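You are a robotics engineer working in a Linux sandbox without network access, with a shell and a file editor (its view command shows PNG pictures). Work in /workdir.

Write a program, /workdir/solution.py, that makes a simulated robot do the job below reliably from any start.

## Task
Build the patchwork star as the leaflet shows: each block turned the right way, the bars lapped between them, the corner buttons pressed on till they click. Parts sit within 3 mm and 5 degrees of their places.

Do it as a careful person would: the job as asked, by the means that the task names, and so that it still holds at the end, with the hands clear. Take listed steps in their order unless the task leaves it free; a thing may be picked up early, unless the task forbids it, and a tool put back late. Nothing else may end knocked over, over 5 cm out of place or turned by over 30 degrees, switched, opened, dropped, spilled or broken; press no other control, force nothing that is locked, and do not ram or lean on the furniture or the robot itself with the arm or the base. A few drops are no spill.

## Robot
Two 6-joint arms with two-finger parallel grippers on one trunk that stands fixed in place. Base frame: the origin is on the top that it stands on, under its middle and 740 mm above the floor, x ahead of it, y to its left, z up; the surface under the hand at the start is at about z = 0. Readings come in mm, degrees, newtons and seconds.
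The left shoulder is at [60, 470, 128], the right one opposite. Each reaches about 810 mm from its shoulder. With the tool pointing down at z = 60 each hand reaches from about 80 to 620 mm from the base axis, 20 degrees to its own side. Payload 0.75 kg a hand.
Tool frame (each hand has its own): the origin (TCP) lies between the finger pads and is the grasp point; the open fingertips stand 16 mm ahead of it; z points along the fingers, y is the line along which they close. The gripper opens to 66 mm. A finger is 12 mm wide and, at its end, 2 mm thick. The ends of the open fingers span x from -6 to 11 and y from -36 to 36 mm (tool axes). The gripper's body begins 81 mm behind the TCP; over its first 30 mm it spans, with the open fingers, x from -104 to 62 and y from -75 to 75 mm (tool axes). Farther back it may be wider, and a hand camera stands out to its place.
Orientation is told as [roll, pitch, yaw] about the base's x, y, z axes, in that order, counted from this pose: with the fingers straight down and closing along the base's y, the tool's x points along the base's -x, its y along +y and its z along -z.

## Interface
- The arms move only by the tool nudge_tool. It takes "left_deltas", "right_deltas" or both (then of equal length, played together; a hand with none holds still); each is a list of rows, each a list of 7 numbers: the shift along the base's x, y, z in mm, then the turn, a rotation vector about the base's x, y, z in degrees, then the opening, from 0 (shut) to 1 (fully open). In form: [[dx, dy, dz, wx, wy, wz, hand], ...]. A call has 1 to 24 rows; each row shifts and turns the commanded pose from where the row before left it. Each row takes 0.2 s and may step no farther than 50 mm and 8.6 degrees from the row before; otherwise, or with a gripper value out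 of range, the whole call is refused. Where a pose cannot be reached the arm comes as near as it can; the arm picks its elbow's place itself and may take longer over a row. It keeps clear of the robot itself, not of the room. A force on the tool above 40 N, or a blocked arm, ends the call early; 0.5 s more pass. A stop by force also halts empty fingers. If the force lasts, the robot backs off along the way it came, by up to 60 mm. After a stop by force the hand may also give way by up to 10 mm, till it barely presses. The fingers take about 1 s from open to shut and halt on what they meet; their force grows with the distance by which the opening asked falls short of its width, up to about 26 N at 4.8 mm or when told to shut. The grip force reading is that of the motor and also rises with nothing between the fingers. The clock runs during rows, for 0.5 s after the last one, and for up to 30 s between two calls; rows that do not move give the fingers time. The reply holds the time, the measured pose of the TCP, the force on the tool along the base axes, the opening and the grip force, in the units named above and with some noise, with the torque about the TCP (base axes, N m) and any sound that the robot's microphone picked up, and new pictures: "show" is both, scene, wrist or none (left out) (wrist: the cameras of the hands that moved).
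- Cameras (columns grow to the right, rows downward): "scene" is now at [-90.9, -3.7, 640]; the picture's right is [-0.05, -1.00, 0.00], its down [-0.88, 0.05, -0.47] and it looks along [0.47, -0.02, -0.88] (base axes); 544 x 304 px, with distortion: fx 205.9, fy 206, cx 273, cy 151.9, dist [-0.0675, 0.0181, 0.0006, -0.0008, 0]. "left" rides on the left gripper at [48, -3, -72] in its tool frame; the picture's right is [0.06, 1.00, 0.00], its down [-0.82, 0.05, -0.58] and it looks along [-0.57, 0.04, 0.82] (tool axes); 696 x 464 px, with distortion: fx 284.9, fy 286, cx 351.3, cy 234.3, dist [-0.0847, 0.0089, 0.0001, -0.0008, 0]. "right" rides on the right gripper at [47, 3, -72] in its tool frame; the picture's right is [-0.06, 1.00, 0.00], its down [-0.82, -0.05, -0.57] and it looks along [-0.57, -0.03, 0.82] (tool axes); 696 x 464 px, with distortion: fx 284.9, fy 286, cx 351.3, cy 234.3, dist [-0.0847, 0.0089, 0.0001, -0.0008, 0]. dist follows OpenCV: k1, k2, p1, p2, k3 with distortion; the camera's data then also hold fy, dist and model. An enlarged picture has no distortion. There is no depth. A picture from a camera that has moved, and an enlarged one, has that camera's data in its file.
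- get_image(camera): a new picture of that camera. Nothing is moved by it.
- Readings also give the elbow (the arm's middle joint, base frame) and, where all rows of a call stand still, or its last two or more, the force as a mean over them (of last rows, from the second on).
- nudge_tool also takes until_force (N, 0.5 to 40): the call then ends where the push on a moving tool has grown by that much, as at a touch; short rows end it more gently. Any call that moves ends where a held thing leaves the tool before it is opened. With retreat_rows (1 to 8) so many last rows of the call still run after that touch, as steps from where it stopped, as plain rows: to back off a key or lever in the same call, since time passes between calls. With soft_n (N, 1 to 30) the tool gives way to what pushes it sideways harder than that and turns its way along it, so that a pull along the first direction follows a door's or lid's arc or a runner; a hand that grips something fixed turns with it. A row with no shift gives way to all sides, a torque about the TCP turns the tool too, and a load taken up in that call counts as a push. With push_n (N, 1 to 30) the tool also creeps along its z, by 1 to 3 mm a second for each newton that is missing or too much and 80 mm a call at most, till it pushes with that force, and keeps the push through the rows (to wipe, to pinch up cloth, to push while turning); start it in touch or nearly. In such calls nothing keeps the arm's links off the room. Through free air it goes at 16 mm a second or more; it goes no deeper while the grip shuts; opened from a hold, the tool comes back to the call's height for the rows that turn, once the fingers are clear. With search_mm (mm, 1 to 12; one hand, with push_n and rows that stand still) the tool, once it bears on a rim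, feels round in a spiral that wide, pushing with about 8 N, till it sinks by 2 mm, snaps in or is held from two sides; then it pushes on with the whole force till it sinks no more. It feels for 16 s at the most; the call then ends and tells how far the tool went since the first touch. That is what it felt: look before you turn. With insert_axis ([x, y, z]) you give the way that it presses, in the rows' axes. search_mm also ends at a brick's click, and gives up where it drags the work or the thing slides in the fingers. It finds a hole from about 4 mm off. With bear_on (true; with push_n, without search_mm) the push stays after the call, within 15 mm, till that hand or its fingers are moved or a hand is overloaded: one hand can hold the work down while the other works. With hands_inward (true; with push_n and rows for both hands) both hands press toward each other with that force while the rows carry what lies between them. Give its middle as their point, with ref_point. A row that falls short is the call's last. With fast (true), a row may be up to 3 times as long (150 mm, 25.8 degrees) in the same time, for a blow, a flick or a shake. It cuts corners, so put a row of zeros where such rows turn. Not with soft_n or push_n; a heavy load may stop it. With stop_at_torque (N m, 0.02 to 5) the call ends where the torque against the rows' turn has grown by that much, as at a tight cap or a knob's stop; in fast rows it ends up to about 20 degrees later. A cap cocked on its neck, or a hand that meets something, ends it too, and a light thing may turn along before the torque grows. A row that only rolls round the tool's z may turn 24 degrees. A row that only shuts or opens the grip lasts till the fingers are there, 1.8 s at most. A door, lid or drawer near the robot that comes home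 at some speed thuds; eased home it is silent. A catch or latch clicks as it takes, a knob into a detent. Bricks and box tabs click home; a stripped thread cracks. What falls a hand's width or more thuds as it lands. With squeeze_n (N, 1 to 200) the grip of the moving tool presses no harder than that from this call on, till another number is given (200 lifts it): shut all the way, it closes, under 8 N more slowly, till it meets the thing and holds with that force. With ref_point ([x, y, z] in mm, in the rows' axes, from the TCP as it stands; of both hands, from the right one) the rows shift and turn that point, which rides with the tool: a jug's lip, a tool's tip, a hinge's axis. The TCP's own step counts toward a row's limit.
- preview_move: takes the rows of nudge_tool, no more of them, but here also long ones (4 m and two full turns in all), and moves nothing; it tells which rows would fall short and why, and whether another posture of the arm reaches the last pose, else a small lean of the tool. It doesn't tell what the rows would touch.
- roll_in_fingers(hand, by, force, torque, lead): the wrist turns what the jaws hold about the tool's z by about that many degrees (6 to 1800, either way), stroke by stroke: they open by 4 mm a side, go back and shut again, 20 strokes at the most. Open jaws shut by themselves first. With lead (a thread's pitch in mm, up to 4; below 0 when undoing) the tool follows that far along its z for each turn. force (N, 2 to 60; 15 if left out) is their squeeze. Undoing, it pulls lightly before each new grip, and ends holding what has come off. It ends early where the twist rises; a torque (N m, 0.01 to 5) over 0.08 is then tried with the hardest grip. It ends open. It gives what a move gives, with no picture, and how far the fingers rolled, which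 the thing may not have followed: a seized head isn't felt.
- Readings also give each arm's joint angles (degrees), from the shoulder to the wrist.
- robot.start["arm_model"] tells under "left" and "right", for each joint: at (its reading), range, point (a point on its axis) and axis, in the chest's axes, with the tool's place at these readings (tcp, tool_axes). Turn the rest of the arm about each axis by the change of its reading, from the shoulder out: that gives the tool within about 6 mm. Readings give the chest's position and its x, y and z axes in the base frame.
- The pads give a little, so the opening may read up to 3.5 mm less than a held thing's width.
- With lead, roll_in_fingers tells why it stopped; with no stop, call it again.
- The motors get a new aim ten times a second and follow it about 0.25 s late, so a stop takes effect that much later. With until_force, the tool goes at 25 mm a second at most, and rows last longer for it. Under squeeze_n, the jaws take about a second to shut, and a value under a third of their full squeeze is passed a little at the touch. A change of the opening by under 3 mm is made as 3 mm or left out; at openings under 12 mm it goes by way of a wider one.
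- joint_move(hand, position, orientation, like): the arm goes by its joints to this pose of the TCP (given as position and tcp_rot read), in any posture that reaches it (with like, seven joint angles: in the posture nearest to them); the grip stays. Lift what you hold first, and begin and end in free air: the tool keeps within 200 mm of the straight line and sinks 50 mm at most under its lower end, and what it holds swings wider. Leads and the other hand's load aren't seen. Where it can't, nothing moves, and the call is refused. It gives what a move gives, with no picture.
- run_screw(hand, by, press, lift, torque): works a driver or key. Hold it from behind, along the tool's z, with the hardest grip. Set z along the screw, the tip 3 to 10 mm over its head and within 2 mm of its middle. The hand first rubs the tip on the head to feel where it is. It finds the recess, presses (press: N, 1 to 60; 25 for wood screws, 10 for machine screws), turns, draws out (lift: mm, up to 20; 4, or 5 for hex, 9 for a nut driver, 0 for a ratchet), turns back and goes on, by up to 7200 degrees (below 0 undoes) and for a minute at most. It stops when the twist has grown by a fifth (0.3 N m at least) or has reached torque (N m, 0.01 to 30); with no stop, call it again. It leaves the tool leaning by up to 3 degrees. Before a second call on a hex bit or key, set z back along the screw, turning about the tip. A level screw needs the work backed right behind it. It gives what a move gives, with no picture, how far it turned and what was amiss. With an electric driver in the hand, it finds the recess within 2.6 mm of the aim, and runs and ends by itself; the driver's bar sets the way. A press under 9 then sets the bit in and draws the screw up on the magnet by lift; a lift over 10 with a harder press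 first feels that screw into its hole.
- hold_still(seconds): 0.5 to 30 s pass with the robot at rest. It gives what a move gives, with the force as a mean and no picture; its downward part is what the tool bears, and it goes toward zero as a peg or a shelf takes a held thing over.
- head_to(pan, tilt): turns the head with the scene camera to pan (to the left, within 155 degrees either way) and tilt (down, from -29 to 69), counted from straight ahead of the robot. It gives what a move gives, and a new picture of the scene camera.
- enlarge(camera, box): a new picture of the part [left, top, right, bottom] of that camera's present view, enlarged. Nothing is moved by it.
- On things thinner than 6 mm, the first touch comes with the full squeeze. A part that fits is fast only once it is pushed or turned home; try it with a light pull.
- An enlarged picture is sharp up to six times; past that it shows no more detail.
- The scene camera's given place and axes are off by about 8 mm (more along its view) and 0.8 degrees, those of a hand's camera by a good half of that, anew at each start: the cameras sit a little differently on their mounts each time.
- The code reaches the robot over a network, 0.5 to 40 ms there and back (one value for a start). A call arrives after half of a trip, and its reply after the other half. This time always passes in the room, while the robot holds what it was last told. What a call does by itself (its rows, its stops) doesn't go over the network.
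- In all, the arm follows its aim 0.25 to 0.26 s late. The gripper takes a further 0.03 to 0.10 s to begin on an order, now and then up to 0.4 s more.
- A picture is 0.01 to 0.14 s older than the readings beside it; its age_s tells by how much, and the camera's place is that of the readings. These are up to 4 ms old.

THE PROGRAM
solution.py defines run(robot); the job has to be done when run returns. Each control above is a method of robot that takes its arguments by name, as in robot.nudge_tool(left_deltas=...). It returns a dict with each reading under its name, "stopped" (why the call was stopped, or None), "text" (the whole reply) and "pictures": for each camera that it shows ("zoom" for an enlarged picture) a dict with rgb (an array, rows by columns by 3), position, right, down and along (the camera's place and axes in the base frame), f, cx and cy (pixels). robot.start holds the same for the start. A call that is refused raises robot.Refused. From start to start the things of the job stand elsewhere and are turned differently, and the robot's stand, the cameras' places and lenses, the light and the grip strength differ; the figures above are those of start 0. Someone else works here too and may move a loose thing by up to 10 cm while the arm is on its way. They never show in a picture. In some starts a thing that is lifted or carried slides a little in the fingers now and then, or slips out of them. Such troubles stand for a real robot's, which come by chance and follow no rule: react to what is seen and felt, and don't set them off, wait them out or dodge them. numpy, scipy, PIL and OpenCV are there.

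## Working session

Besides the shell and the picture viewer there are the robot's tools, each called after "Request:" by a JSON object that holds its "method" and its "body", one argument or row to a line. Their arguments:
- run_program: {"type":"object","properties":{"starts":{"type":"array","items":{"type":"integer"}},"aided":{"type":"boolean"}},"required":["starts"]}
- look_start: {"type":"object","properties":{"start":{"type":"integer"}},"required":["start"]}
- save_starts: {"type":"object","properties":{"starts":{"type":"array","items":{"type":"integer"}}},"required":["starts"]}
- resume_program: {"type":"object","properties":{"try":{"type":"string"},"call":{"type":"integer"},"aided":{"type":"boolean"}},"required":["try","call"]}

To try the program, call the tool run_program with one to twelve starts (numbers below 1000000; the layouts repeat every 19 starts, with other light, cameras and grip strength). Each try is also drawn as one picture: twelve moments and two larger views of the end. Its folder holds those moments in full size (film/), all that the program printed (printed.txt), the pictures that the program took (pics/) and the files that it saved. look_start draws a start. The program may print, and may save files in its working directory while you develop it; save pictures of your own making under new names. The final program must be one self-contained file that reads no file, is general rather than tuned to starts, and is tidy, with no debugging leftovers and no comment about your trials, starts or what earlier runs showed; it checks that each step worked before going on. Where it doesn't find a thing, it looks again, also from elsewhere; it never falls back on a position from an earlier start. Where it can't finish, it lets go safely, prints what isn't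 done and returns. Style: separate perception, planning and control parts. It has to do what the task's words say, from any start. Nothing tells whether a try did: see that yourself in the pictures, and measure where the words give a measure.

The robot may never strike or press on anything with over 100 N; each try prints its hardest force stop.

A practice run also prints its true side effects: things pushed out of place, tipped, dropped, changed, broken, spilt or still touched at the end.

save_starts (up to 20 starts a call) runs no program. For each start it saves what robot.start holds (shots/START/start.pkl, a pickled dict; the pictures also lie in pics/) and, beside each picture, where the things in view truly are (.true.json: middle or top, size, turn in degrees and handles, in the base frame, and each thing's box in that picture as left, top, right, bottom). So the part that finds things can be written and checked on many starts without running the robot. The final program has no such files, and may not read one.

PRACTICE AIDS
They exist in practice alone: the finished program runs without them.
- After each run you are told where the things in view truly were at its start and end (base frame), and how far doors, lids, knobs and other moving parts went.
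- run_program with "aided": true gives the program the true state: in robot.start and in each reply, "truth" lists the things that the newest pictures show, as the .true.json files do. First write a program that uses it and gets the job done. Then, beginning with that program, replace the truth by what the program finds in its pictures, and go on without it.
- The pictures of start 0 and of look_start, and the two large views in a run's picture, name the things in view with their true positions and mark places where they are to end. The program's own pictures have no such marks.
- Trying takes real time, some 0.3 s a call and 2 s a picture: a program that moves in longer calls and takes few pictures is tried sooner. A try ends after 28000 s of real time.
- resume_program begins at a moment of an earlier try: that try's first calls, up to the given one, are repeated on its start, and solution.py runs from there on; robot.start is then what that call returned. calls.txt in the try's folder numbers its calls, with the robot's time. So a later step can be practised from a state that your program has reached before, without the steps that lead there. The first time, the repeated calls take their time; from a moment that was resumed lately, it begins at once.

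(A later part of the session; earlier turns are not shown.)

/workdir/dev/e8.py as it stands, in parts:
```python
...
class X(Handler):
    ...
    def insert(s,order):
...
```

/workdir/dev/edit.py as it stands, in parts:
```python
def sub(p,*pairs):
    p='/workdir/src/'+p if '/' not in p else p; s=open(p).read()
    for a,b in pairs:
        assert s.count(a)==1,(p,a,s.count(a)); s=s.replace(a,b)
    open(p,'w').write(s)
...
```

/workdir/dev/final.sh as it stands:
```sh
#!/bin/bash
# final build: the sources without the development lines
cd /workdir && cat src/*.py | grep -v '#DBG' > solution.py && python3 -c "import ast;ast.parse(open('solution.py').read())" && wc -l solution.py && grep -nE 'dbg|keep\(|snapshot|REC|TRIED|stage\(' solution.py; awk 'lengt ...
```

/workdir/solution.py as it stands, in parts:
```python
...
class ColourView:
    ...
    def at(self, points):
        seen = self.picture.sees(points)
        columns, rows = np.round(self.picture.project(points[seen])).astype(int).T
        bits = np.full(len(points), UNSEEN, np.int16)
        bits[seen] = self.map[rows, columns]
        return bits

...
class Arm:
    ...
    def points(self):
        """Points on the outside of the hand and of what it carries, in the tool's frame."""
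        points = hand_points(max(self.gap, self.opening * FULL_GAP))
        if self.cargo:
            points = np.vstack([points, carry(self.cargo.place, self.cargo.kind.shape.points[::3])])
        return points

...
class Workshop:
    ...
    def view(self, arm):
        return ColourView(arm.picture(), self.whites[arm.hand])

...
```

```bash
cd /workdir && cat src/60_arm.py src/70_workshop.py
```

```text
# ======================================================================================
# Control: one soft arm
# ======================================================================================


class Setback(Exception):
    """A step did not work out; the job takes stock and goes on from there."""


class Arm:
    """Drives one arm to true poses, allowing for its sag and for the friction of its joints.

    The robot takes only steps of its commanded pose, so aim is an estimate of that pose as joint angles.
    A joint starts to move once its aim leads by more than its PLAY.
    """

    PLAY = np.array([0.2, 0.85, 0.5, 0.2, 0.28, 0.25])
    SAG = np.array([0, 0.16, 0.04, 0.5, 0.5, 0])
    FINEST = np.array([0.03, 0.03, 0.04, 0.08, 0.08, 0.08])
    ROW_SHIFT, ROW_TURN, ROWS = 32.0, 7.0, 24
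    CONTACT = 6.0

    def __init__(self, robot, hand):
        self.robot, self.hand = robot, hand
        self.model = ArmModel(robot.start, hand)
        self.kinematics = self.model.kinematics
        self.note(robot.start)
        self.aim = self.holding_aim(self.q)
        self.opening = min(1.0, self.gap / FULL_GAP)
        self.clicks = 0
        self.cargo = None

    def note(self, reply):
        self.reply = reply
        self.q = self.kinematics.read(reply, self.hand)
        self.angles = self.model.true_angles(self.q)
        self.tool = self.kinematics.forward(self.angles)
        self.gap = reply[self.hand + "_finger_gap"]
        self.force = np.array(reply[self.hand + "_force"], float)

    def points(self):
        """Points on the outside of the hand and of what it carries, in the tool's frame."""
        points = hand_points(max(self.gap, self.opening * FULL_GAP))
        if self.cargo:
            points = np.vstack([points, carry(self.cargo.place, self.cargo.kind.shape.points[::3])])
        return points

    @property
    def holding(self):
        return self.cargo is not None and self.gap > grip_width(self.cargo.kind, inverse(self.cargo.place)) - 4

    @property
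    def away(self):
        return np.linalg.norm(self.tool[:3, 3] - rest_pose(self.hand)[:3, 3]) > 40

    def bodies(self):
        """The hand and what it carries, each as (shape, pose)."""
        return [(HAND, self.tool)] + ([(self.cargo.kind.shape, self.tool @ self.cargo.place)] if self.cargo else [])

    def fingers(self):
        return [carry(self.tool, corners) for side in (-1, 1) for corners in finger_corners(self.gap, side)]

    def outline(self):
        """The whole arm as convex pieces, each given by its corners in the room."""
        elbow, wrist, _, _ = self.kinematics.chain(self.angles)
        links = [np.vstack([end + JOINT_HOUSING, elbow + JOINT_HOUSING]) for end in (self.kinematics.shoulder, wrist)]
        return self.fingers() + [carry(self.tool, piece) for piece in PALM_PIECES] + links

    def holding_aim(self, q):
        return q - self.SAG * self.kinematics.load(q)

    def command(self, aims, **options):
        """Sends one row for each aim."""
        poses = [self.kinematics.forward(aim) for aim in [self.aim] + list(aims)]
        rows = [[*map(float, last[:3, 3] - first[:3, 3]), *map(float, rotation_vector(last[:3, :3] @ first[:3, :3].T)),
                 float(self.opening)] for first, last in zip(poses, poses[1:])]
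        for begin in range(0, len(rows), self.ROWS):
            part = rows[begin:begin + self.ROWS]
            self.note(self.robot.nudge_tool(**{self.hand + "_deltas": part}, **options))
            self.aim = np.array(aims[begin + len(part) - 1])
            self.clicks += any(sound in str(self.reply.get("heard")) for sound in ("snap", "click"))
            if self.reply["stopped"]:
                self.aim = self.q.copy()
                raise Setback(f"the {self.hand} arm was stopped: {self.reply['stopped']}")

    def follow(self, way, touching=False):
        """Moves along a list of true joint angles, one row each; in free air, learns where the aim stands."""
        expected, heading, aims = self.q, np.zeros(6), []
        for angles in way:
            goal = self.model.readings(angles)
            heading = np.sign(goal - expected) * (abs(goal - expected) > self.FINEST)
            expected = np.where(heading != 0, goal, expected)
            aims.append(self.holding_aim(expected) + self.PLAY * heading)
        before = self.q
        self.command(aims)
        if touching or self.force[2] > self.CONTACT:
            return
        lead = self.aim - self.holding_aim(self.q)
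        moved = (heading != 0) & (abs(self.q - before) > self.FINEST)
        likely = np.where(moved, 0.35 * lead + 0.65 * self.PLAY * heading, lead)
        self.aim = self.aim - lead + np.clip(likely, -1.2 * self.PLAY, 1.2 * self.PLAY)

    def rows_between(self, first, last, route, pace=1.0):
        """True joint angles, row by row, from first to last, with a gentle end."""
        for count in itertools.count(1):
            fractions = np.arange(1, count + 1) / count
            way = route(first, last, fractions + 0.5 * fractions ** 2 * (1 - fractions))
            if any(angles is None for angles in way):
                raise Setback(f"the {self.hand} arm cannot reach that far")
            poses = [self.kinematics.forward(angles) for angles in [first] + way]
            steps = np.array([pose_twist(inverse(a) @ b) for a, b in zip(poses, poses[1:])]).reshape(-1, 2, 3)
            if (np.linalg.norm(steps, axis=2) < pace * np.array([self.ROW_SHIFT, self.ROW_TURN])).all():
                return way

    def travel(self, stations, route):
        stations = [self.angles] + list(stations)
        self.follow([angles for first, last in zip(stations, stations[1:])
                     for angles in self.rows_between(first, last, route)])

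    def angles_for(self, tool):
        angles = self.kinematics.solve(tool)
        if self.kinematics.margin(angles) < -4:
            raise Setback(f"the {self.hand} arm cannot reach that far")
        return angles

    def move(self, tool, pace=0.5, touching=False):
        self.follow(self.rows_between(self.angles, self.angles_for(tool), self.kinematics.route, pace), touching)

    def rise_to(self, height):
        """Moves up, slowly at first, till hand and cargo are at this height; empty fingers first slide out."""
        out = UP if self.cargo else pad_frame(self.tool)[:3, 2]
        needed = max(height - carry(self.tool, self.points())[:, 2].min(), 0 if self.cargo else 35)
        for way in np.arange(needed, 3, -2):
            clear = shifted(self.tool, min(way, 35) * out)
            stations = [self.kinematics.solve(tool) for tool in (clear, shifted(clear, max(way - 35, 0) * UP))]
            if min(map(self.kinematics.margin, stations)) > -4:
                self.follow(self.rows_between(self.angles, stations[0], self.kinematics.route, 0.25)
                            + self.rows_between(*stations, self.kinematics.route, 0.5))
                return

    def release(self):
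        """Opens the fingers a little and draws them clear."""
        self.relax()
        self.open_to(self.gap + LEAVING_ROOM + 1)
        self.cargo = None
        self.rise_to(CARRY_HEIGHT + 10)

    def abandon(self):
        """Lowers the cargo onto whatever is under it and lets go."""
        for _ in range(40):
            if self.force[2] > self.CONTACT or carry(self.tool, self.points())[:, 2].min() < 0:
                break
            self.move(shifted(self.tool, -7 * UP), touching=True)
        self.release()

    def nudge(self, *twists, **options):
        """Shifts and turns the aim, one row for each twist, along the room's axes and about the tool's middle."""
        aims, tool = [], self.kinematics.forward(self.model.true_angles(self.aim))
        for twist in twists:
            tool = pose(tool[:3, 3] + twist[:3], rotation(twist[3:]) @ tool[:3, :3])
            aims.append(self.model.readings(self.angles_for(tool)))
        self.command(aims, **options)

    def settle(self, tool, tolerance=1.5, tries=4):
        """Moves to a pose close by, and corrects until the tool is there."""
        for _ in range(tries):
            error = pose_twist(inverse(self.tool) @ tool)
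            if np.linalg.norm(error[:3]) < tolerance and np.linalg.norm(error[3:]) < tolerance / 2:
                break
            self.move(tool)

    def open_to(self, gap):
        self.opening = float(np.clip(gap / FULL_GAP, 0, 1))
        self.command([self.aim] * 2)

    def relax(self):
        """Stops pushing."""
        self.command([self.holding_aim(self.q)])

    def picture(self, pushing=False):
        """A picture of the hand's camera, taken at rest."""
        self.command([self.aim if pushing else self.holding_aim(self.q)], show="wrist")
        return Picture(self.reply["pictures"][self.hand], self.tool @ self.model.mount, self.fingers())

# ======================================================================================
# Control: looking about and moving through the room
# ======================================================================================


class Workshop:
    """The robot at its table: keeps the picture of the world up to date and moves the hands through it."""

    HEAD_TILT, SIDE_PANS = 55, (-25, 25)
    OVERVIEW_SLOPES, OVERVIEW_FOCAL = np.array([0.88, 0.46]), 600
    SEARCH_SPOTS = lattice((150, 420), (0, -250, 250, -500, 500), [0])[:, :2]

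    def __init__(self, robot):
        self.robot = robot
        self.arms = {hand: Arm(robot, hand) for hand in HANDS}
        self.world = World()
        self.planner = Planner(self.world, {hand: arm.kinematics for hand, arm in self.arms.items()})
        self.head, self.head_correction = None, np.eye(4)
        self.whites = {}
        self.busy = None
        self.random = np.random.default_rng(0)

    def turn_head(self, pan):
        data = self.robot.head_to(pan=pan, tilt=self.HEAD_TILT)["pictures"]["scene"]
        self.head = Picture(data, camera_pose(data) @ self.head_correction)

    def enlarged(self, corners):
        box = np.clip([corners.min(0), corners.max(0)], 0, self.head.size).astype(int).ravel().tolist()
        return self.robot.enlarge(camera="scene", box=box)["pictures"]["zoom"]

    def head_picture(self, data):
        blockers = [piece for arm in self.arms.values() if arm.away for piece in arm.outline()]
        return Picture(data, self.head.place, blockers)

    def overview(self, pan=0):
        """A sharp picture of the table from the head, joined from four enlarged ones."""
        self.turn_head(pan)
        middle, half = self.head.middle, self.head.focal * self.OVERVIEW_SLOPES
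        tiles = [matched(self.enlarged(np.array([middle - 4 * np.array(side), middle + half * side])), self.head)
                 for side in itertools.product((-1, 1), repeat=2)]
        picture = self.head_picture(stitched(tiles, self.OVERVIEW_FOCAL))
        self.whites["scene"] = table_colour([picture])  #DBG
        return ColourView(picture, table_colour([picture]))

    def close_up(self, points):
        """An enlarged picture from the head that takes in these points."""
        if not self.head.sees(points).all():
            self.turn_head(float(np.degrees(np.arctan2(*points.mean(0)[1::-1])) / 2))
        return self.head_picture(self.enlarged(self.head.project(points)))

    def look_for_board(self):
        """Returns an overview that shows the board, and the board's pose in it."""
        for pan in (0, 20, -20):
            view = self.overview(pan)
            fit = find_board(view, self.world)
            if fit.quality > 0.7:
                return view, fit.place
        raise Setback("the board is not to be seen")

    def aligned(self, view, seen_board):
        """The same view, with the camera put where the board's known pose says that it is."""
        view.picture.place = self.world.board @ inverse(seen_board) @ view.picture.place
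        return ColourView(view.picture, view.white)

    def calibrate(self):
        """Learns the errors of both arms and of the head camera; begins anew if the board is moved meanwhile."""
        self.rest()
        view, seen = self.look_for_board()
        for _ in range(3):
            self.world.board = levelled(seen)
            self.world.fixtures = find_leaflets(self.aligned(view, seen))
            calibration, before = Calibration(self.robot.start, self.world.board), seen
            for hand, arm in self.arms.items():
                pictures = []
                for angles in self.planner.viewpoints(hand, arm.model.mount):
                    self.go(arm, arm.kinematics.forward(angles), route=joint_route)
                    pictures.append(arm.picture())
                    calibration.add(hand, arm.q, pictures[-1], self.world.assembly())
                self.whites[hand] = table_colour(pictures)
            self.rest()
            view, seen = self.look_for_board()
            if calibration.sound() and np.abs(pose_twist(inverse(before) @ seen)).max() < 3:
                for hand, arm in self.arms.items():
                    arm.model = calibration.models[hand]
                    arm.note(arm.reply)
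                self.world.board = levelled(calibration.board)
                camera = view.picture.place
                self.head_correction = inverse(camera) @ self.world.board @ inverse(seen) @ camera
                return
        raise Setback("the arms' views of the board do not agree")

    def glance(self):
        """Finds the board anew and returns the overview."""
        view, seen = self.look_for_board()
        self.world.board = levelled(seen)
        return self.aligned(view, seen)

    def panned_view(self, pan):
        """An overview that is aligned on the board, where that is seen at its known place."""
        view = self.overview(pan)
        fit = fit_edges([view.picture], self.world.assembly(), self.world.board, HEAD_SPREAD)
        return self.aligned(view, fit.place) if fit.quality > 0.7 else view

    def take_inventory(self):
        """Notes the parts as they are laid out, flat on the table."""
        for pan in (0, *self.SIDE_PANS):
            if self.world.missing():
                self.world.parts += find_parts(self.panned_view(pan), self.world.missing(), self.world.bodies())

    def survey(self):
        """Finds the board and the leaflets anew, and looks closely for parts that have moved, till one is a stray."""
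        world, known = self.world, self.world.parts
        last_worked = [self.busy.tool[:2, 3]] if self.busy else []
        self.rest()
        overviews = [self.glance()]
        world.fixtures, world.parts = find_leaflets(overviews[0]), []
        seen, covered, lost = recall_parts(overviews[0], known, world.bodies())
        world.parts = seen + covered
        if world.missing():
            overviews += map(self.panned_view, self.SIDE_PANS)
        for kind in world.missing():
            if world.strays():
                break
            alike = [part for part in lost if part.kind is kind]
            likely = [part.middle[:2] for part in alike] + last_worked
            if not self.seek(kind, overviews, likely, [part.place for part in alike]):
                for part in covered:
                    part.doubted = True

    def leads(self, kind, overviews, likely):
        """Where to look for a part, as (spot, radius, guessed poses, overview): the likely spots first.

        Spots where the head sees nothing of it come last, and only once the work can't go on without the part.
        """
        def facing(spot):
            point = [np.r_[spot, 0]]
            return min(overviews, key=lambda view: np.linalg.norm(view.picture.project(point) - view.picture.middle))

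        for spots in (likely, self.SEARCH_SPOTS):
            found = [rough_poses([facing(spot)], kind, self.world.bodies(), spot, REGION, 1, self.random)[0]
                     for spot in spots]
            for score, place in sorted(found, key=lambda pair: -pair[0]):
                if score > 0.9:
                    spot = carry(place, kind.middle)[:2]
                    yield spot, VICINITY, [place], facing(spot)
            if spots is likely or not self.world.next_parts():
                yield from ((spot, REGION, [], facing(spot)) for spot in spots)

    def seek(self, kind, overviews, likely, last_poses):
        """Looks closely for a part that may lie any way up; tells whether it was found."""
        searched = []
        for spot, radius, guesses, overview in self.leads(kind, overviews, likely):
            if any(np.linalg.norm(spot - other) < 25 and radius <= reach for other, reach in searched):
                continue
            searched.append((spot, radius))
            dbg('SEEK', kind.name, spot, radius)  #DBG
            views, bodies = self.close_views(np.r_[spot, 15]), self.world.bodies()
            if views:
                views.append(overview)
                keep('seek', kind=kind.name, spot=spot, radius=radius, views=[(dict(rgb=cv2.imencode('.png', np.clip(v.picture.rgb, 0, 255).astype(np.uint8))[1], f=v.picture.focal[0], fy=v.picture.focal[1], cx=v.picture.middle[0] + .5, cy=v.picture.middle[1] + .5, dist=v.picture.distortion), v.picture.place, v.picture.blockers, v.white) for v in views]); snapshot(self)  #DBG
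                guesses += [place for _, place in rough_poses(views, kind, bodies, spot, radius, 4, self.random)]
                guesses += last_poses
                guesses += [self.world.board @ slot.local for slot in self.world.next_slots() if slot.kind is kind]
                part = find_stray(views, kind, bodies, guesses)
                if part:
                    dbg('FOUND', part.stray, part.middle, round(tilt_of(part.place))); keep('found', place=part.place)  #DBG
                    self.world.parts.append(part)
                    return True
        return False

    def close_views(self, target):
        """Two views of a target from the hand that gets nearest to it, or none."""
        for arm in sorted(self.arms.values(), key=lambda each: np.linalg.norm(each.kinematics.shoulder - target)):
            views = []
            for tool in self.planner.lookouts(arm.hand, arm.model.mount, target, self.head.place[:3, 3], self.random):
                arm.opening = 1.0
                self.go(arm, tool)
                views.append(self.view(arm))
            if views:
                return views
        return []

    def rest(self):
        for arm in self.arms.values():
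            if arm.away:
                self.swing(arm, rest_pose(arm.hand))
        self.busy = None

    def make_room(self, arm):
        """Parks the other hand."""
        other = self.arms[other_hand(arm.hand)]
        if other.away:
            self.swing(other, rest_pose(other.hand))
        self.busy = arm

    def go(self, arm, tool, route=None):
        self.make_room(arm)
        self.swing(arm, tool, route)

    def swing(self, arm, tool, route=None):
        self.busy, route = arm, route or arm.kinematics.route
        obstacles = self.arms[other_hand(arm.hand)].bodies()
        stations = self.planner.way(arm.hand, arm.angles, arm.angles_for(tool), arm.points(), route, obstacles)
        if not stations:
            raise Setback(f"the {arm.hand} hand finds no free way")
        arm.travel(stations, route)

    def view(self, arm):
        return ColourView(arm.picture(), self.whites[arm.hand])
```

```bash
cd /workdir && cat src/20_models.py src/37_track.py
```

```text
# ======================================================================================
# Models of the parts and of the finished star
# ======================================================================================

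PITCH = 71.0
PLATE = 12.0
STUD_HALF, STUD = 10.0, 8.0
BLOCK_HALF, BLOCK_HEIGHT = 27.0, 18.0
BAR_HALF_LENGTH, BAR_HALF_WIDTH, BAR_HEIGHT, LAP = 114.5, 8.0, 28.0, 14.0
BUTTON_RADIUS, BUTTON_HEIGHT, BUTTON_HOLES, CHAMFER = 12.0, 14.0, 4.2, 1.5
PIN_RADIUS, HOLE_RADIUS = 2.9, 3.6
SHORT_PIN_TOP, TALL_PIN_TOP = PLATE + 11.5, PLATE + 36.5
RIM = 1.5 * PITCH
GRAZING = 0.13


def lattice(xs, ys, zs):
    return np.stack(np.meshgrid(xs, ys, zs, indexing="ij"), axis=-1).reshape(-1, 3).astype(float)


class Shape:
    """A union of boxes and upright cylinders, with sample points along its edges and markings.

    A box is (low corner, high corner), a cylinder (x, y, radius, bottom, top), a ring (x, y, radius, z)
    and a line (one end, other end). Outer edges are rounded with the given radius.
    """

    def __init__(self, boxes=(), cylinders=(), rings=(), lines=(), rounding=0.0, step=3.0):
        self.boxes = np.array(boxes, float).reshape(-1, 2, 3)
        self.cylinders = np.array(cylinders, float).reshape(-1, 5)
        self.rounding, self.colours = rounding, 0
        self.hulls = np.array([lattice(*box.T) for box in self.boxes] + [
            lattice((x - r, x + r), (y - r, y + r), (bottom, top)) for x, y, r, bottom, top in self.cylinders])
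        self.low, self.high = self.hulls.min((0, 1)), self.hulls.max((0, 1))
        edges = [edge for box in self.boxes for edge in self._box_edges(box, step)]
        for x, y, radius, bottom, top in self.cylinders:
            edges += self._circle(x, y, radius, top, UP, step) + self._circle(x, y, radius, bottom, -UP, step)
        for x, y, radius, z in rings:
            edges += self._circle(x, y, radius, z, 0 * UP, step)
        for first, last in np.array(lines, float).reshape(-1, 2, 3):
            length = np.linalg.norm(last - first)
            edges += [(point, (last - first) / length, 0 * UP, 0 * UP)
                      for point in np.linspace(first, last, int(length / step))]
        self.points, self.tangents, self.faces_a, self.faces_b = np.array(edges).transpose(1, 0, 2)

    def _box_edges(self, box, step):
        for axis in range(3):
            along, a, b = np.roll(np.eye(3), -axis, axis=0)
            count = max(1, int(np.ptp(box[:, axis]) / step))
            places = box[0, axis] + (np.arange(count) + 0.5) / count * np.ptp(box[:, axis])
            for i, j in itertools.product((0, 1), repeat=2):
                points = places[:, None] * along + a * box[i] + b * box[j]
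                filled = sum(self._in_boxes(points + 0.05 * (u * a + v * b)).astype(int)
                             for u in (-1, 1) for v in (-1, 1))
                for point in points[filled == 1]:
                    yield point, along, (2 * i - 1) * a, (2 * j - 1) * b

    @staticmethod
    def _circle(x, y, radius, z, face, step):
        angles = np.linspace(0, 2 * np.pi, max(12, int(2 * np.pi * radius / step)), endpoint=False)
        spokes = np.c_[np.cos(angles), np.sin(angles), 0 * angles]
        return [(radius * spoke + (x, y, z), np.cross(UP, spoke), abs(face[2]) * spoke, face) for spoke in spokes]

    def _in_boxes(self, points):
        return ((points[:, None] > self.boxes[:, 0]) & (points[:, None] < self.boxes[:, 1])).all(2).any(1)

    def outline(self, eye):
        """Points of the edges that face the eye, where they appear from there, and their tangents."""
        sight = (eye - self.points) / np.linalg.norm(eye - self.points, axis=1, keepdims=True)
        a, b = ((sight * faces).sum(1, keepdims=True) for faces in (self.faces_a, self.faces_b))
        on_rim = np.minimum(a, b) < GRAZING
        bulge = np.where(on_rim, abs(b) * self.faces_a + abs(a) * self.faces_b, self.faces_a + self.faces_b)
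        bulge /= np.linalg.norm(bulge, axis=1, keepdims=True) + 1e-9
        clear = (np.maximum(a, b)[:, 0] > GRAZING) | ~self.faces_a.any(1)
        points = [(self.points + self.rounding * (bulge - self.faces_a - self.faces_b))[clear]]
        sharp, tangents = [self.points[clear]], [self.tangents[clear]]
        for x, y, radius, bottom, top in self.cylinders:
            toward = eye[:2] - (x, y)
            opening = np.arccos(min(1.0, radius / (np.linalg.norm(toward) + 1e-9)))
            heights = np.linspace(bottom, top, 8)[1:-1, None] * UP
            for angle in np.arctan2(toward[1], toward[0]) + np.array([-opening, opening]):
                flank = heights + (x + radius * np.cos(angle), y + radius * np.sin(angle), 0)
                points, sharp, tangents = points + [flank], sharp + [flank], tangents + [np.tile(UP, (6, 1))]
        facing = ~self.hides(eye, np.vstack(sharp))
        return np.vstack(points)[facing], np.vstack(tangents)[facing]

    def hides(self, eye, points, shrink=0.1):
        """Tells for each point whether the shape stands between it and the eye."""
        rays = points - eye
        rays = np.where(abs(rays) < 1e-9, 1e-9, rays)
        hidden = np.zeros(len(points), bool)
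        for low, high in self.boxes:
            a, b = (low + shrink - eye) / rays, (high - shrink - eye) / rays
            enter, leave = np.minimum(a, b).max(1), np.maximum(a, b).min(1)
            hidden |= (enter < leave) & (enter < 1) & (leave > 0)
        for x, y, radius, bottom, top in self.cylinders:
            origin = eye[:2] - (x, y)
            square, linear = (rays[:, :2] ** 2).sum(1), rays[:, :2] @ origin
            root = np.sqrt(np.maximum(linear ** 2 - square * (origin @ origin - (radius - shrink) ** 2), 0))
            a, b = (bottom + shrink - eye[2]) / rays[:, 2], (top - shrink - eye[2]) / rays[:, 2]
            enter = np.maximum((-linear - root) / square, np.minimum(a, b))
            leave = np.minimum((-linear + root) / square, np.maximum(a, b))
            hidden |= (enter < leave) & (enter < 1) & (leave > 0)
        return hidden

    def distance(self, points):
        """Distance of each point from the shape; below zero inside."""
        excess = [np.maximum(low - points, points - high) for low, high in self.boxes]
        excess += [np.c_[np.linalg.norm(points[:, :2] - (x, y), axis=1) - radius,
                         np.maximum(bottom - points[:, 2], points[:, 2] - top)]
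                   for x, y, radius, bottom, top in self.cylinders]
        return np.min([np.linalg.norm(np.maximum(e, 0), axis=1) + np.minimum(e.max(1), 0) for e in excess], axis=0)


def clearance(points, bodies, enough=12.0):
    """The least distance from the points to the bodies, up to what is enough."""
    least = enough
    for shape, where in bodies:
        local = (points - where[:3, 3]) @ where[:3, :3]
        near = ((local > shape.low - least) & (local < shape.high + least)).all(1)
        if near.any():
            least = min(least, shape.distance(local[near]).min())
        if least < 0:
            break
    return least


def slab(x, y, half_x, half_y, bottom, top):
    return (x - half_x, y - half_y, bottom), (x + half_x, y + half_y, top)


def bar_boxes(y, bottom, notches_up):
    beam, teeth = (bottom, bottom + LAP) if notches_up else (bottom + LAP, bottom)
    return ([slab(0, y, BAR_HALF_LENGTH, BAR_HALF_WIDTH, beam, beam + LAP)]
            + [slab(i * PITCH, y, BLOCK_HALF, BAR_HALF_WIDTH, teeth, teeth + LAP) for i in (-1, 0, 1)])


def board_shape():
    """The board's fixed bar runs along its x axis, on its +y side."""
    studs = [slab(i * PITCH, j * PITCH, STUD_HALF, STUD_HALF, PLATE, PLATE + STUD)
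             for i in (-1, 0, 1) for j in (-1, 0, 1)]
    pins = [(i * RIM, j * PITCH / 2, PIN_RADIUS, PLATE - 1, SHORT_PIN_TOP) for i in (-1, 1) for j in (-1, 1)]
    pins += [(i * RIM, j * RIM, PIN_RADIUS, PLATE - 1 + LAP * (j > 0), TALL_PIN_TOP) for i in (-1, 1) for j in (-1, 1)]
    return Shape([slab(0, 0, 122, 122, 3, PLATE)] + studs + bar_boxes(RIM, PLATE, True), pins, rounding=0.7)


def block_shape(split):
    """The coloured half of a split block points to its corner at +x, +y."""
    end, socket = BLOCK_HALF - 3, STUD_HALF * np.array([(1, 1, 0), (-1, 1, 0), (-1, -1, 0), (1, -1, 0)])
    seam = [((-end, end, BLOCK_HEIGHT), (end, -end, BLOCK_HEIGHT))] * split
    return Shape([slab(0, 0, BLOCK_HALF, BLOCK_HALF, 0, BLOCK_HEIGHT)], rounding=2.2, step=2.0,
                 lines=seam + list(zip(socket, np.roll(socket, 1, axis=0))))


def bar_shape(notches_up):
    holes = [(i * RIM, 0, HOLE_RADIUS, LAP if notches_up else BAR_HEIGHT) for i in (-1, 1)]
    return Shape(bar_boxes(0, 0, notches_up), rings=holes, rounding=0.8)


def button_shape():
    return Shape(cylinders=[(0, 0, BUTTON_RADIUS, 0.5, BUTTON_HEIGHT - CHAMFER)],
                 rings=[(0, 0, BUTTON_RADIUS - CHAMFER, BUTTON_HEIGHT), (0, 0, PIN_RADIUS, 0.5)], step=1.5)


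# Colours as (log red/green, log blue/green, log brightness) against the grey table, with their tolerances.
COLOURS = {
    "grey": ((0.0, 0.0, -0.15), (0.035, 0.04, 0.22)),
    "black": ((0.0, 0.0, -1.15), (0.05, 0.06, 0.3)),
    "white": ((0.0, -0.02, 0.36), (0.035, 0.04, 0.1)),
    "cream": ((0.04, -0.1, 0.36), (0.035, 0.05, 0.16)),
    "board": ((0.11, -0.23, 0.22), (0.035, 0.045, 0.3)),
    "light": ((0.18, -0.31, 0.0), (0.035, 0.045, 0.3)),
    "dark": ((0.3, -0.25, -0.7), (0.07, 0.07, 0.28)),
    "red": ((0.8, -0.06, -0.5), (0.22, 0.06, 0.35)),
    "teal": ((-0.65, 0.0, -0.4), (0.22, 0.06, 0.35)),
    "yellow": ((0.21, -0.9, -0.15), (0.05, 0.2, 0.35)),
}
PALE = ("white", "cream")


def colour_bits(*names):
    return sum(1 << list(COLOURS).index(name) for name in set(names))


class Kind:
    """A sort of part: its shape, the turn after which it looks the same, and the colours it shows.

    probes are points inside it, paint the colours that show there, and halo points on the table around it.
    """

    def __init__(self, name, family, shape, half_size, height, symmetry, colours):
        self.name, self.family, self.shape, self.symmetry = name, family, shape, symmetry
        self.half_size, self.width, self.height = np.array(half_size, float), 2 * half_size[1], height
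        self.pieces, self.middle = [(shape, np.eye(4))], height / 2 * UP
        self.colours = shape.colours = colour_bits(*colours)
        xs, ys = (np.linspace(3 - half, half - 3, int(np.clip(half / 2.7, 2, 14 if family == "bar" else 8)))
                  for half in half_size)
        probes = lattice(xs, ys, (4, LAP - 1, LAP + 1, height - 1) if family == "bar" else (4, height - 2))
        in_socket = (abs(probes) < (STUD_HALF + 1, STUD_HALF + 1, STUD)).all(1) & (family == "block")
        self.probes = probes[(shape.distance(probes) < 0) & ~in_socket]
        self.paint = np.full(len(self.probes), self.colours)
        if symmetry == 360:
            top, across = self.probes[:, 2] > height / 2, self.probes[:, :2].sum(1)
            self.paint[top & (across > 3)] = colour_bits(colours[0])
            self.paint[top & (across < -3)] = colour_bits(*PALE)
        if family == "bar":
            self.paint[self.probes[:, 2] < height - 2] |= colour_bits("dark")
        if family == "board":
            self.paint[(abs(self.probes[:, :2]) < RIM).all(1)] = ~colour_bits("grey", "black")
        xs, ys = (np.linspace(-half - 10, half + 10, int(np.clip(half / 5, 4, 12))) for half in half_size)
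        around = lattice(xs, ys, [0])
        self.halo = around[(abs(around[:, :2]) > self.half_size + 9).any(1)]


BLOCK_SIZE, BAR_SIZE = (BLOCK_HALF, BLOCK_HALF), (BAR_HALF_LENGTH, BAR_HALF_WIDTH)
TEAL = Kind("teal block", "block", block_shape(True), BLOCK_SIZE, BLOCK_HEIGHT, 360, ("teal", *PALE))
RED = Kind("red block", "block", block_shape(True), BLOCK_SIZE, BLOCK_HEIGHT, 360, ("red", *PALE))
YELLOW = Kind("yellow block", "block", block_shape(False), BLOCK_SIZE, BLOCK_HEIGHT, 90, ("yellow",))
LIGHT = Kind("light bar", "bar", bar_shape(True), BAR_SIZE, BAR_HEIGHT, 180, ("light",))
DARK = Kind("dark bar", "bar", bar_shape(False), BAR_SIZE, BAR_HEIGHT, 180, ("dark",))
BUTTON = Kind("button", "button", button_shape(), (BUTTON_RADIUS, BUTTON_RADIUS), BUTTON_HEIGHT, 1, PALE)
BOARD = Kind("board", "board", board_shape(), (122, 122), PLATE, 90, ("board", "light", "dark"))
TABLE = Shape([((-200, -900, -100), (800, 900, 0))], step=1000), np.eye(4)
ROBOT_FEET = Shape(cylinders=[(0, 0, 45, 0, 400), (60, 470, 105, 0, 150), (60, -470, 105, 0, 150)], step=100), np.eye(4)


@dataclass(eq=False)
class Slot:
    """A place of the finished star: the leaflet's step that fills it, and its pose on the board.

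    catches are the heights over its seat at which the part meets the stud, pins, blocks or bars that guide it.
    """

    step: int
    kind: Kind
    local: np.ndarray
    catches: tuple
    filled: bool = False


def star_slots():
    """The star of the leaflet: teal corners pointing outward, and a red pinwheel round a yellow middle."""
    tall, short = TALL_PIN_TOP - PLATE, SHORT_PIN_TOP - PLATE
    slots = [Slot(2, YELLOW, level_pose(0, 0, PLATE), (STUD,)),
             Slot(3, LIGHT, level_pose(0, -RIM, PLATE), (tall, BLOCK_HEIGHT))]
    for quarter in (level_pose(0, 0, 0, yaw) for yaw in (0, 90, 180, 270)):
        slots += [Slot(2, TEAL, quarter @ level_pose(PITCH, PITCH, PLATE), (STUD,)),
                  Slot(2, RED, quarter @ level_pose(0, PITCH, PLATE, -90), (STUD,)),
                  Slot(5, BUTTON, quarter @ level_pose(RIM, RIM, PLATE + BAR_HEIGHT), (tall - BAR_HEIGHT,))]
    for side in (-1, 1):
        slots += [Slot(3, LIGHT, level_pose(0, side * PITCH / 2, PLATE), (BLOCK_HEIGHT, short)),
                  Slot(4, DARK, level_pose(side * PITCH / 2, 0, PLATE, 90), (BAR_HEIGHT, BLOCK_HEIGHT, LAP)),
                  Slot(4, DARK, level_pose(side * RIM, 0, PLATE, 90), (BAR_HEIGHT, tall - LAP, LAP))]
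    return sorted(slots, key=lambda slot: slot.step)


@dataclass(eq=False)
class Part:
    """A loose part. A stray does not stand upright on the table; a doubted one may not lie where it seems to."""

    kind: Kind
    place: np.ndarray
    stray: bool = False
    doubted: bool = False

    @property
    def middle(self):
        return carry(self.place, self.kind.middle)


@dataclass
class World:
    """What is known of the table: the board, its slots, the loose parts and what stands in the way."""

    board: np.ndarray = None
    slots: list = field(default_factory=star_slots)
    parts: list = field(default_factory=list)
    fixtures: list = field(default_factory=list)

    def assembly(self):
        """The board and the parts that sit on it, each as (shape, pose on the board)."""
        return [(BOARD.shape, np.eye(4))] + [(slot.kind.shape, slot.local) for slot in self.slots if slot.filled]

    def bodies(self, without=None):
        """Everything on the table as (shape, pose)."""
        built = [] if self.board is None else [(shape, self.board @ local) for shape, local in self.assembly()]
        return built + self.fixtures + [(part.kind.shape, part.place) for part in self.parts if part is not without]

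    def open_slots(self):
        return [slot for slot in self.slots if not slot.filled]

    def strays(self):
        """The parts that have fallen, the topmost first."""
        return sorted((part for part in self.parts if part.stray), key=lambda part: -part.middle[2])

    def missing(self):
        """The kinds of the parts that are neither in their slots nor known to lie about."""
        kinds = [slot.kind for slot in self.open_slots()]
        for part in self.parts:
            kinds.remove(part.kind)
        return kinds

    def next_slots(self):
        """The open slots of the leaflet's first unfinished step."""
        return [slot for slot in self.open_slots() if slot.step == self.open_slots()[0].step]

    def next_parts(self):
        """The loose parts that those slots take."""
        return [part for part in self.parts if any(part.kind is slot.kind for slot in self.next_slots())]

# ======================================================================================
# Perception: following the board and a held part
# ======================================================================================

PAD_POINT = np.array([2.5, 0.0, 9.0])


def pad_frame(tool):
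    """A frame between the finger pads: y is their closing line, and z points as nearly up as it can."""
    level = unit(np.cross(tool[:3, 1], UP))
    return pose(carry(tool, PAD_POINT), np.c_[level, tool[:3, 1], np.cross(level, tool[:3, 1])])


def track_board(picture, world, others):
    """The fit of the board near its last known pose."""
    shifts = sorted(itertools.product((0, -6, 6), repeat=2), key=np.linalg.norm)
    guesses, spread = (world.board @ level_pose(*shift) for shift in shifts), (3, 3, 2, 0.3, 0.3, 1)
    return best_fit((refine([picture], world.assembly(), guess, spread, others) for guess in guesses), 0.82)


def track_held(pictures, kind, guess, tool, others=(), fresh=False):
    """The fit of a part in the fingers. Once gripped it can only slide along the pads and tip about their line.

    A dark bar's plain top does not tell the hand's camera alone how far it has moved along itself or tipped.
    """
    pads, blind = pad_frame(tool), kind is DARK and len(pictures) == 1
    pieces = [(kind.shape, inverse(pads) @ guess)]
    across, spin, reaches = (2, 3, (10, 4)) if fresh else (0.3, 0.3, (6, 3))
    spread = (0.1 if blind else 3, across, 3, 0.2, 3 if kind.family == "bar" and not blind else 0.2, spin)

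    def fits(slips):
        for along, down, tip in slips:
            fit = refine(pictures, pieces, pads @ twist_pose((along, 0, -down, 0, tip, 0)), spread, others, reaches)
            doubt = 0.01 * np.linalg.norm(pose_twist(inverse(pads) @ fit.place))
            yield Fit(fit.place @ pieces[0][1], fit.points, fit.quality - doubt)

    slides = [(0, 0, 0), (0, 4, 0), (0, 8, 0)] + [(-3, 0, 0), (3, 0, 0), (0, 0, -3), (0, 0, 3)] * (len(pictures) > 1)
    best = best_fit(fits(slides), 0.93 if len(pictures) == 1 else 1)
    if best.quality < 0.75:
        best = best_fit([best, *fits(itertools.product([0], (0, 5, 10), (-5, 5, -11, 11)))])
    return best


def track_seated(pictures, kind, seat, others):
    """The fit of a part that stands on or over its seat."""
    spread = (0.5, 0.5, 3, 0.3 if kind.family == "bar" else 1, 2, 0.01 if kind is BUTTON else 0.5)
    return best_fit((refine(pictures, kind.pieces, shifted(seat, lift * UP), spread, others, (6, 3))
                     for lift in (0, 4, 8, 12)), 0.85)


def end_heights(kind, place, seat):
    """How high the lower and the higher end of a part stand over its seat."""
    offset = inverse(seat) @ place
    return offset[2, 3] + np.array([-1, 1]) * abs(offset[2, 0]) * (RIM if kind.family == "bar" else 0)


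def misplacement(kind, place, seat):
    """How far a part is from its seat: (x, y, height of its higher end, turn), along the seat's axes."""
    offset = inverse(seat) @ place
    return np.r_[offset[:2, 3], end_heights(kind, place, seat)[1], wrap(yaw_of(offset), kind.symmetry)]


def lies_in(part, slot, board):
    """Whether a loose part has dropped into a slot, the right way round and past all that could catch it."""
    x, y, height, turn = misplacement(part.kind, part.place, board @ slot.local)
    return (part.kind is slot.kind and tilt_of(part.place) < 12 and np.hypot(x, y) < 4 and abs(turn) < 4
            and height < min(slot.catches) - 1)


def shows_colours(view, world, slot):
    """Whether the top of a filled slot, as far as it can be seen, has the colours that its part should show."""
    kind, eye = slot.kind, view.picture.place[:3, 3]
    top = (kind.probes[:, 2] > kind.height - 3) & (kind.shape.distance(kind.probes + 3 * UP) > 0)
    points = carry(world.board @ slot.local, kind.probes[top] * (0.8, 0.8, 0) + kind.height * UP)
    paint = kind.paint[top]
    open_ = ~np.any([shape.hides(carry(inverse(where), eye), carry(inverse(where), points))
                     for shape, where in world.bodies()], axis=0)
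    dbg('colours', kind.name, open_.sum(), np.mean(view.at(points[open_]) & paint[open_] > 0))  #DBG
    return np.sum(view.at(points[open_]) & paint[open_] > 0) >= 0.5 * open_.sum()
```

```bash
cd /workdir && cat dev/edit.py | head -30 && python3 - <<'EOF'
import sys
sys.path.insert(0,'dev')
from edit import sub
sub('src/37_track.py',
 ("    return np.sum(view.at(points[open_]) & paint[open_] > 0) >= 0.5 * open_.sum()",
  "    share = 0.25 if kind.family == \"bar\" else 0.5\n    return np.sum(view.at(points[open_]) & paint[open_] > 0) >= share * open_.sum()"))
EOF
tail -5 src/37_track.py; dev/final.sh; rm -rf src_026; cp -r src src_026; cp solution.py tmp/solution_026.py; python3 -m pyflakes solution.py 2>/dev/null | head
```

```text
def sub(p,*pairs):
    p='/workdir/src/'+p if '/' not in p else p; s=open(p).read()
    for a,b in pairs:
        assert s.count(a)==1,(p,a,s.count(a)); s=s.replace(a,b)
    open(p,'w').write(s)
def between(p,a,b=None):
    s=open('/workdir/src/'+p).read(); i=s.index(a); return s[i:s.index(b,i) if b else None]
    open_ = ~np.any([shape.hides(carry(inverse(where), eye), carry(inverse(where), points))
                     for shape, where in world.bodies()], axis=0)
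    dbg('colours', kind.name, open_.sum(), np.mean(view.at(points[open_]) & paint[open_] > 0))  #DBG
    share = 0.25 if kind.family == "bar" else 0.5
    return np.sum(view.at(points[open_]) & paint[open_] > 0) >= share * open_.sum()
2420 solution.py
0
```

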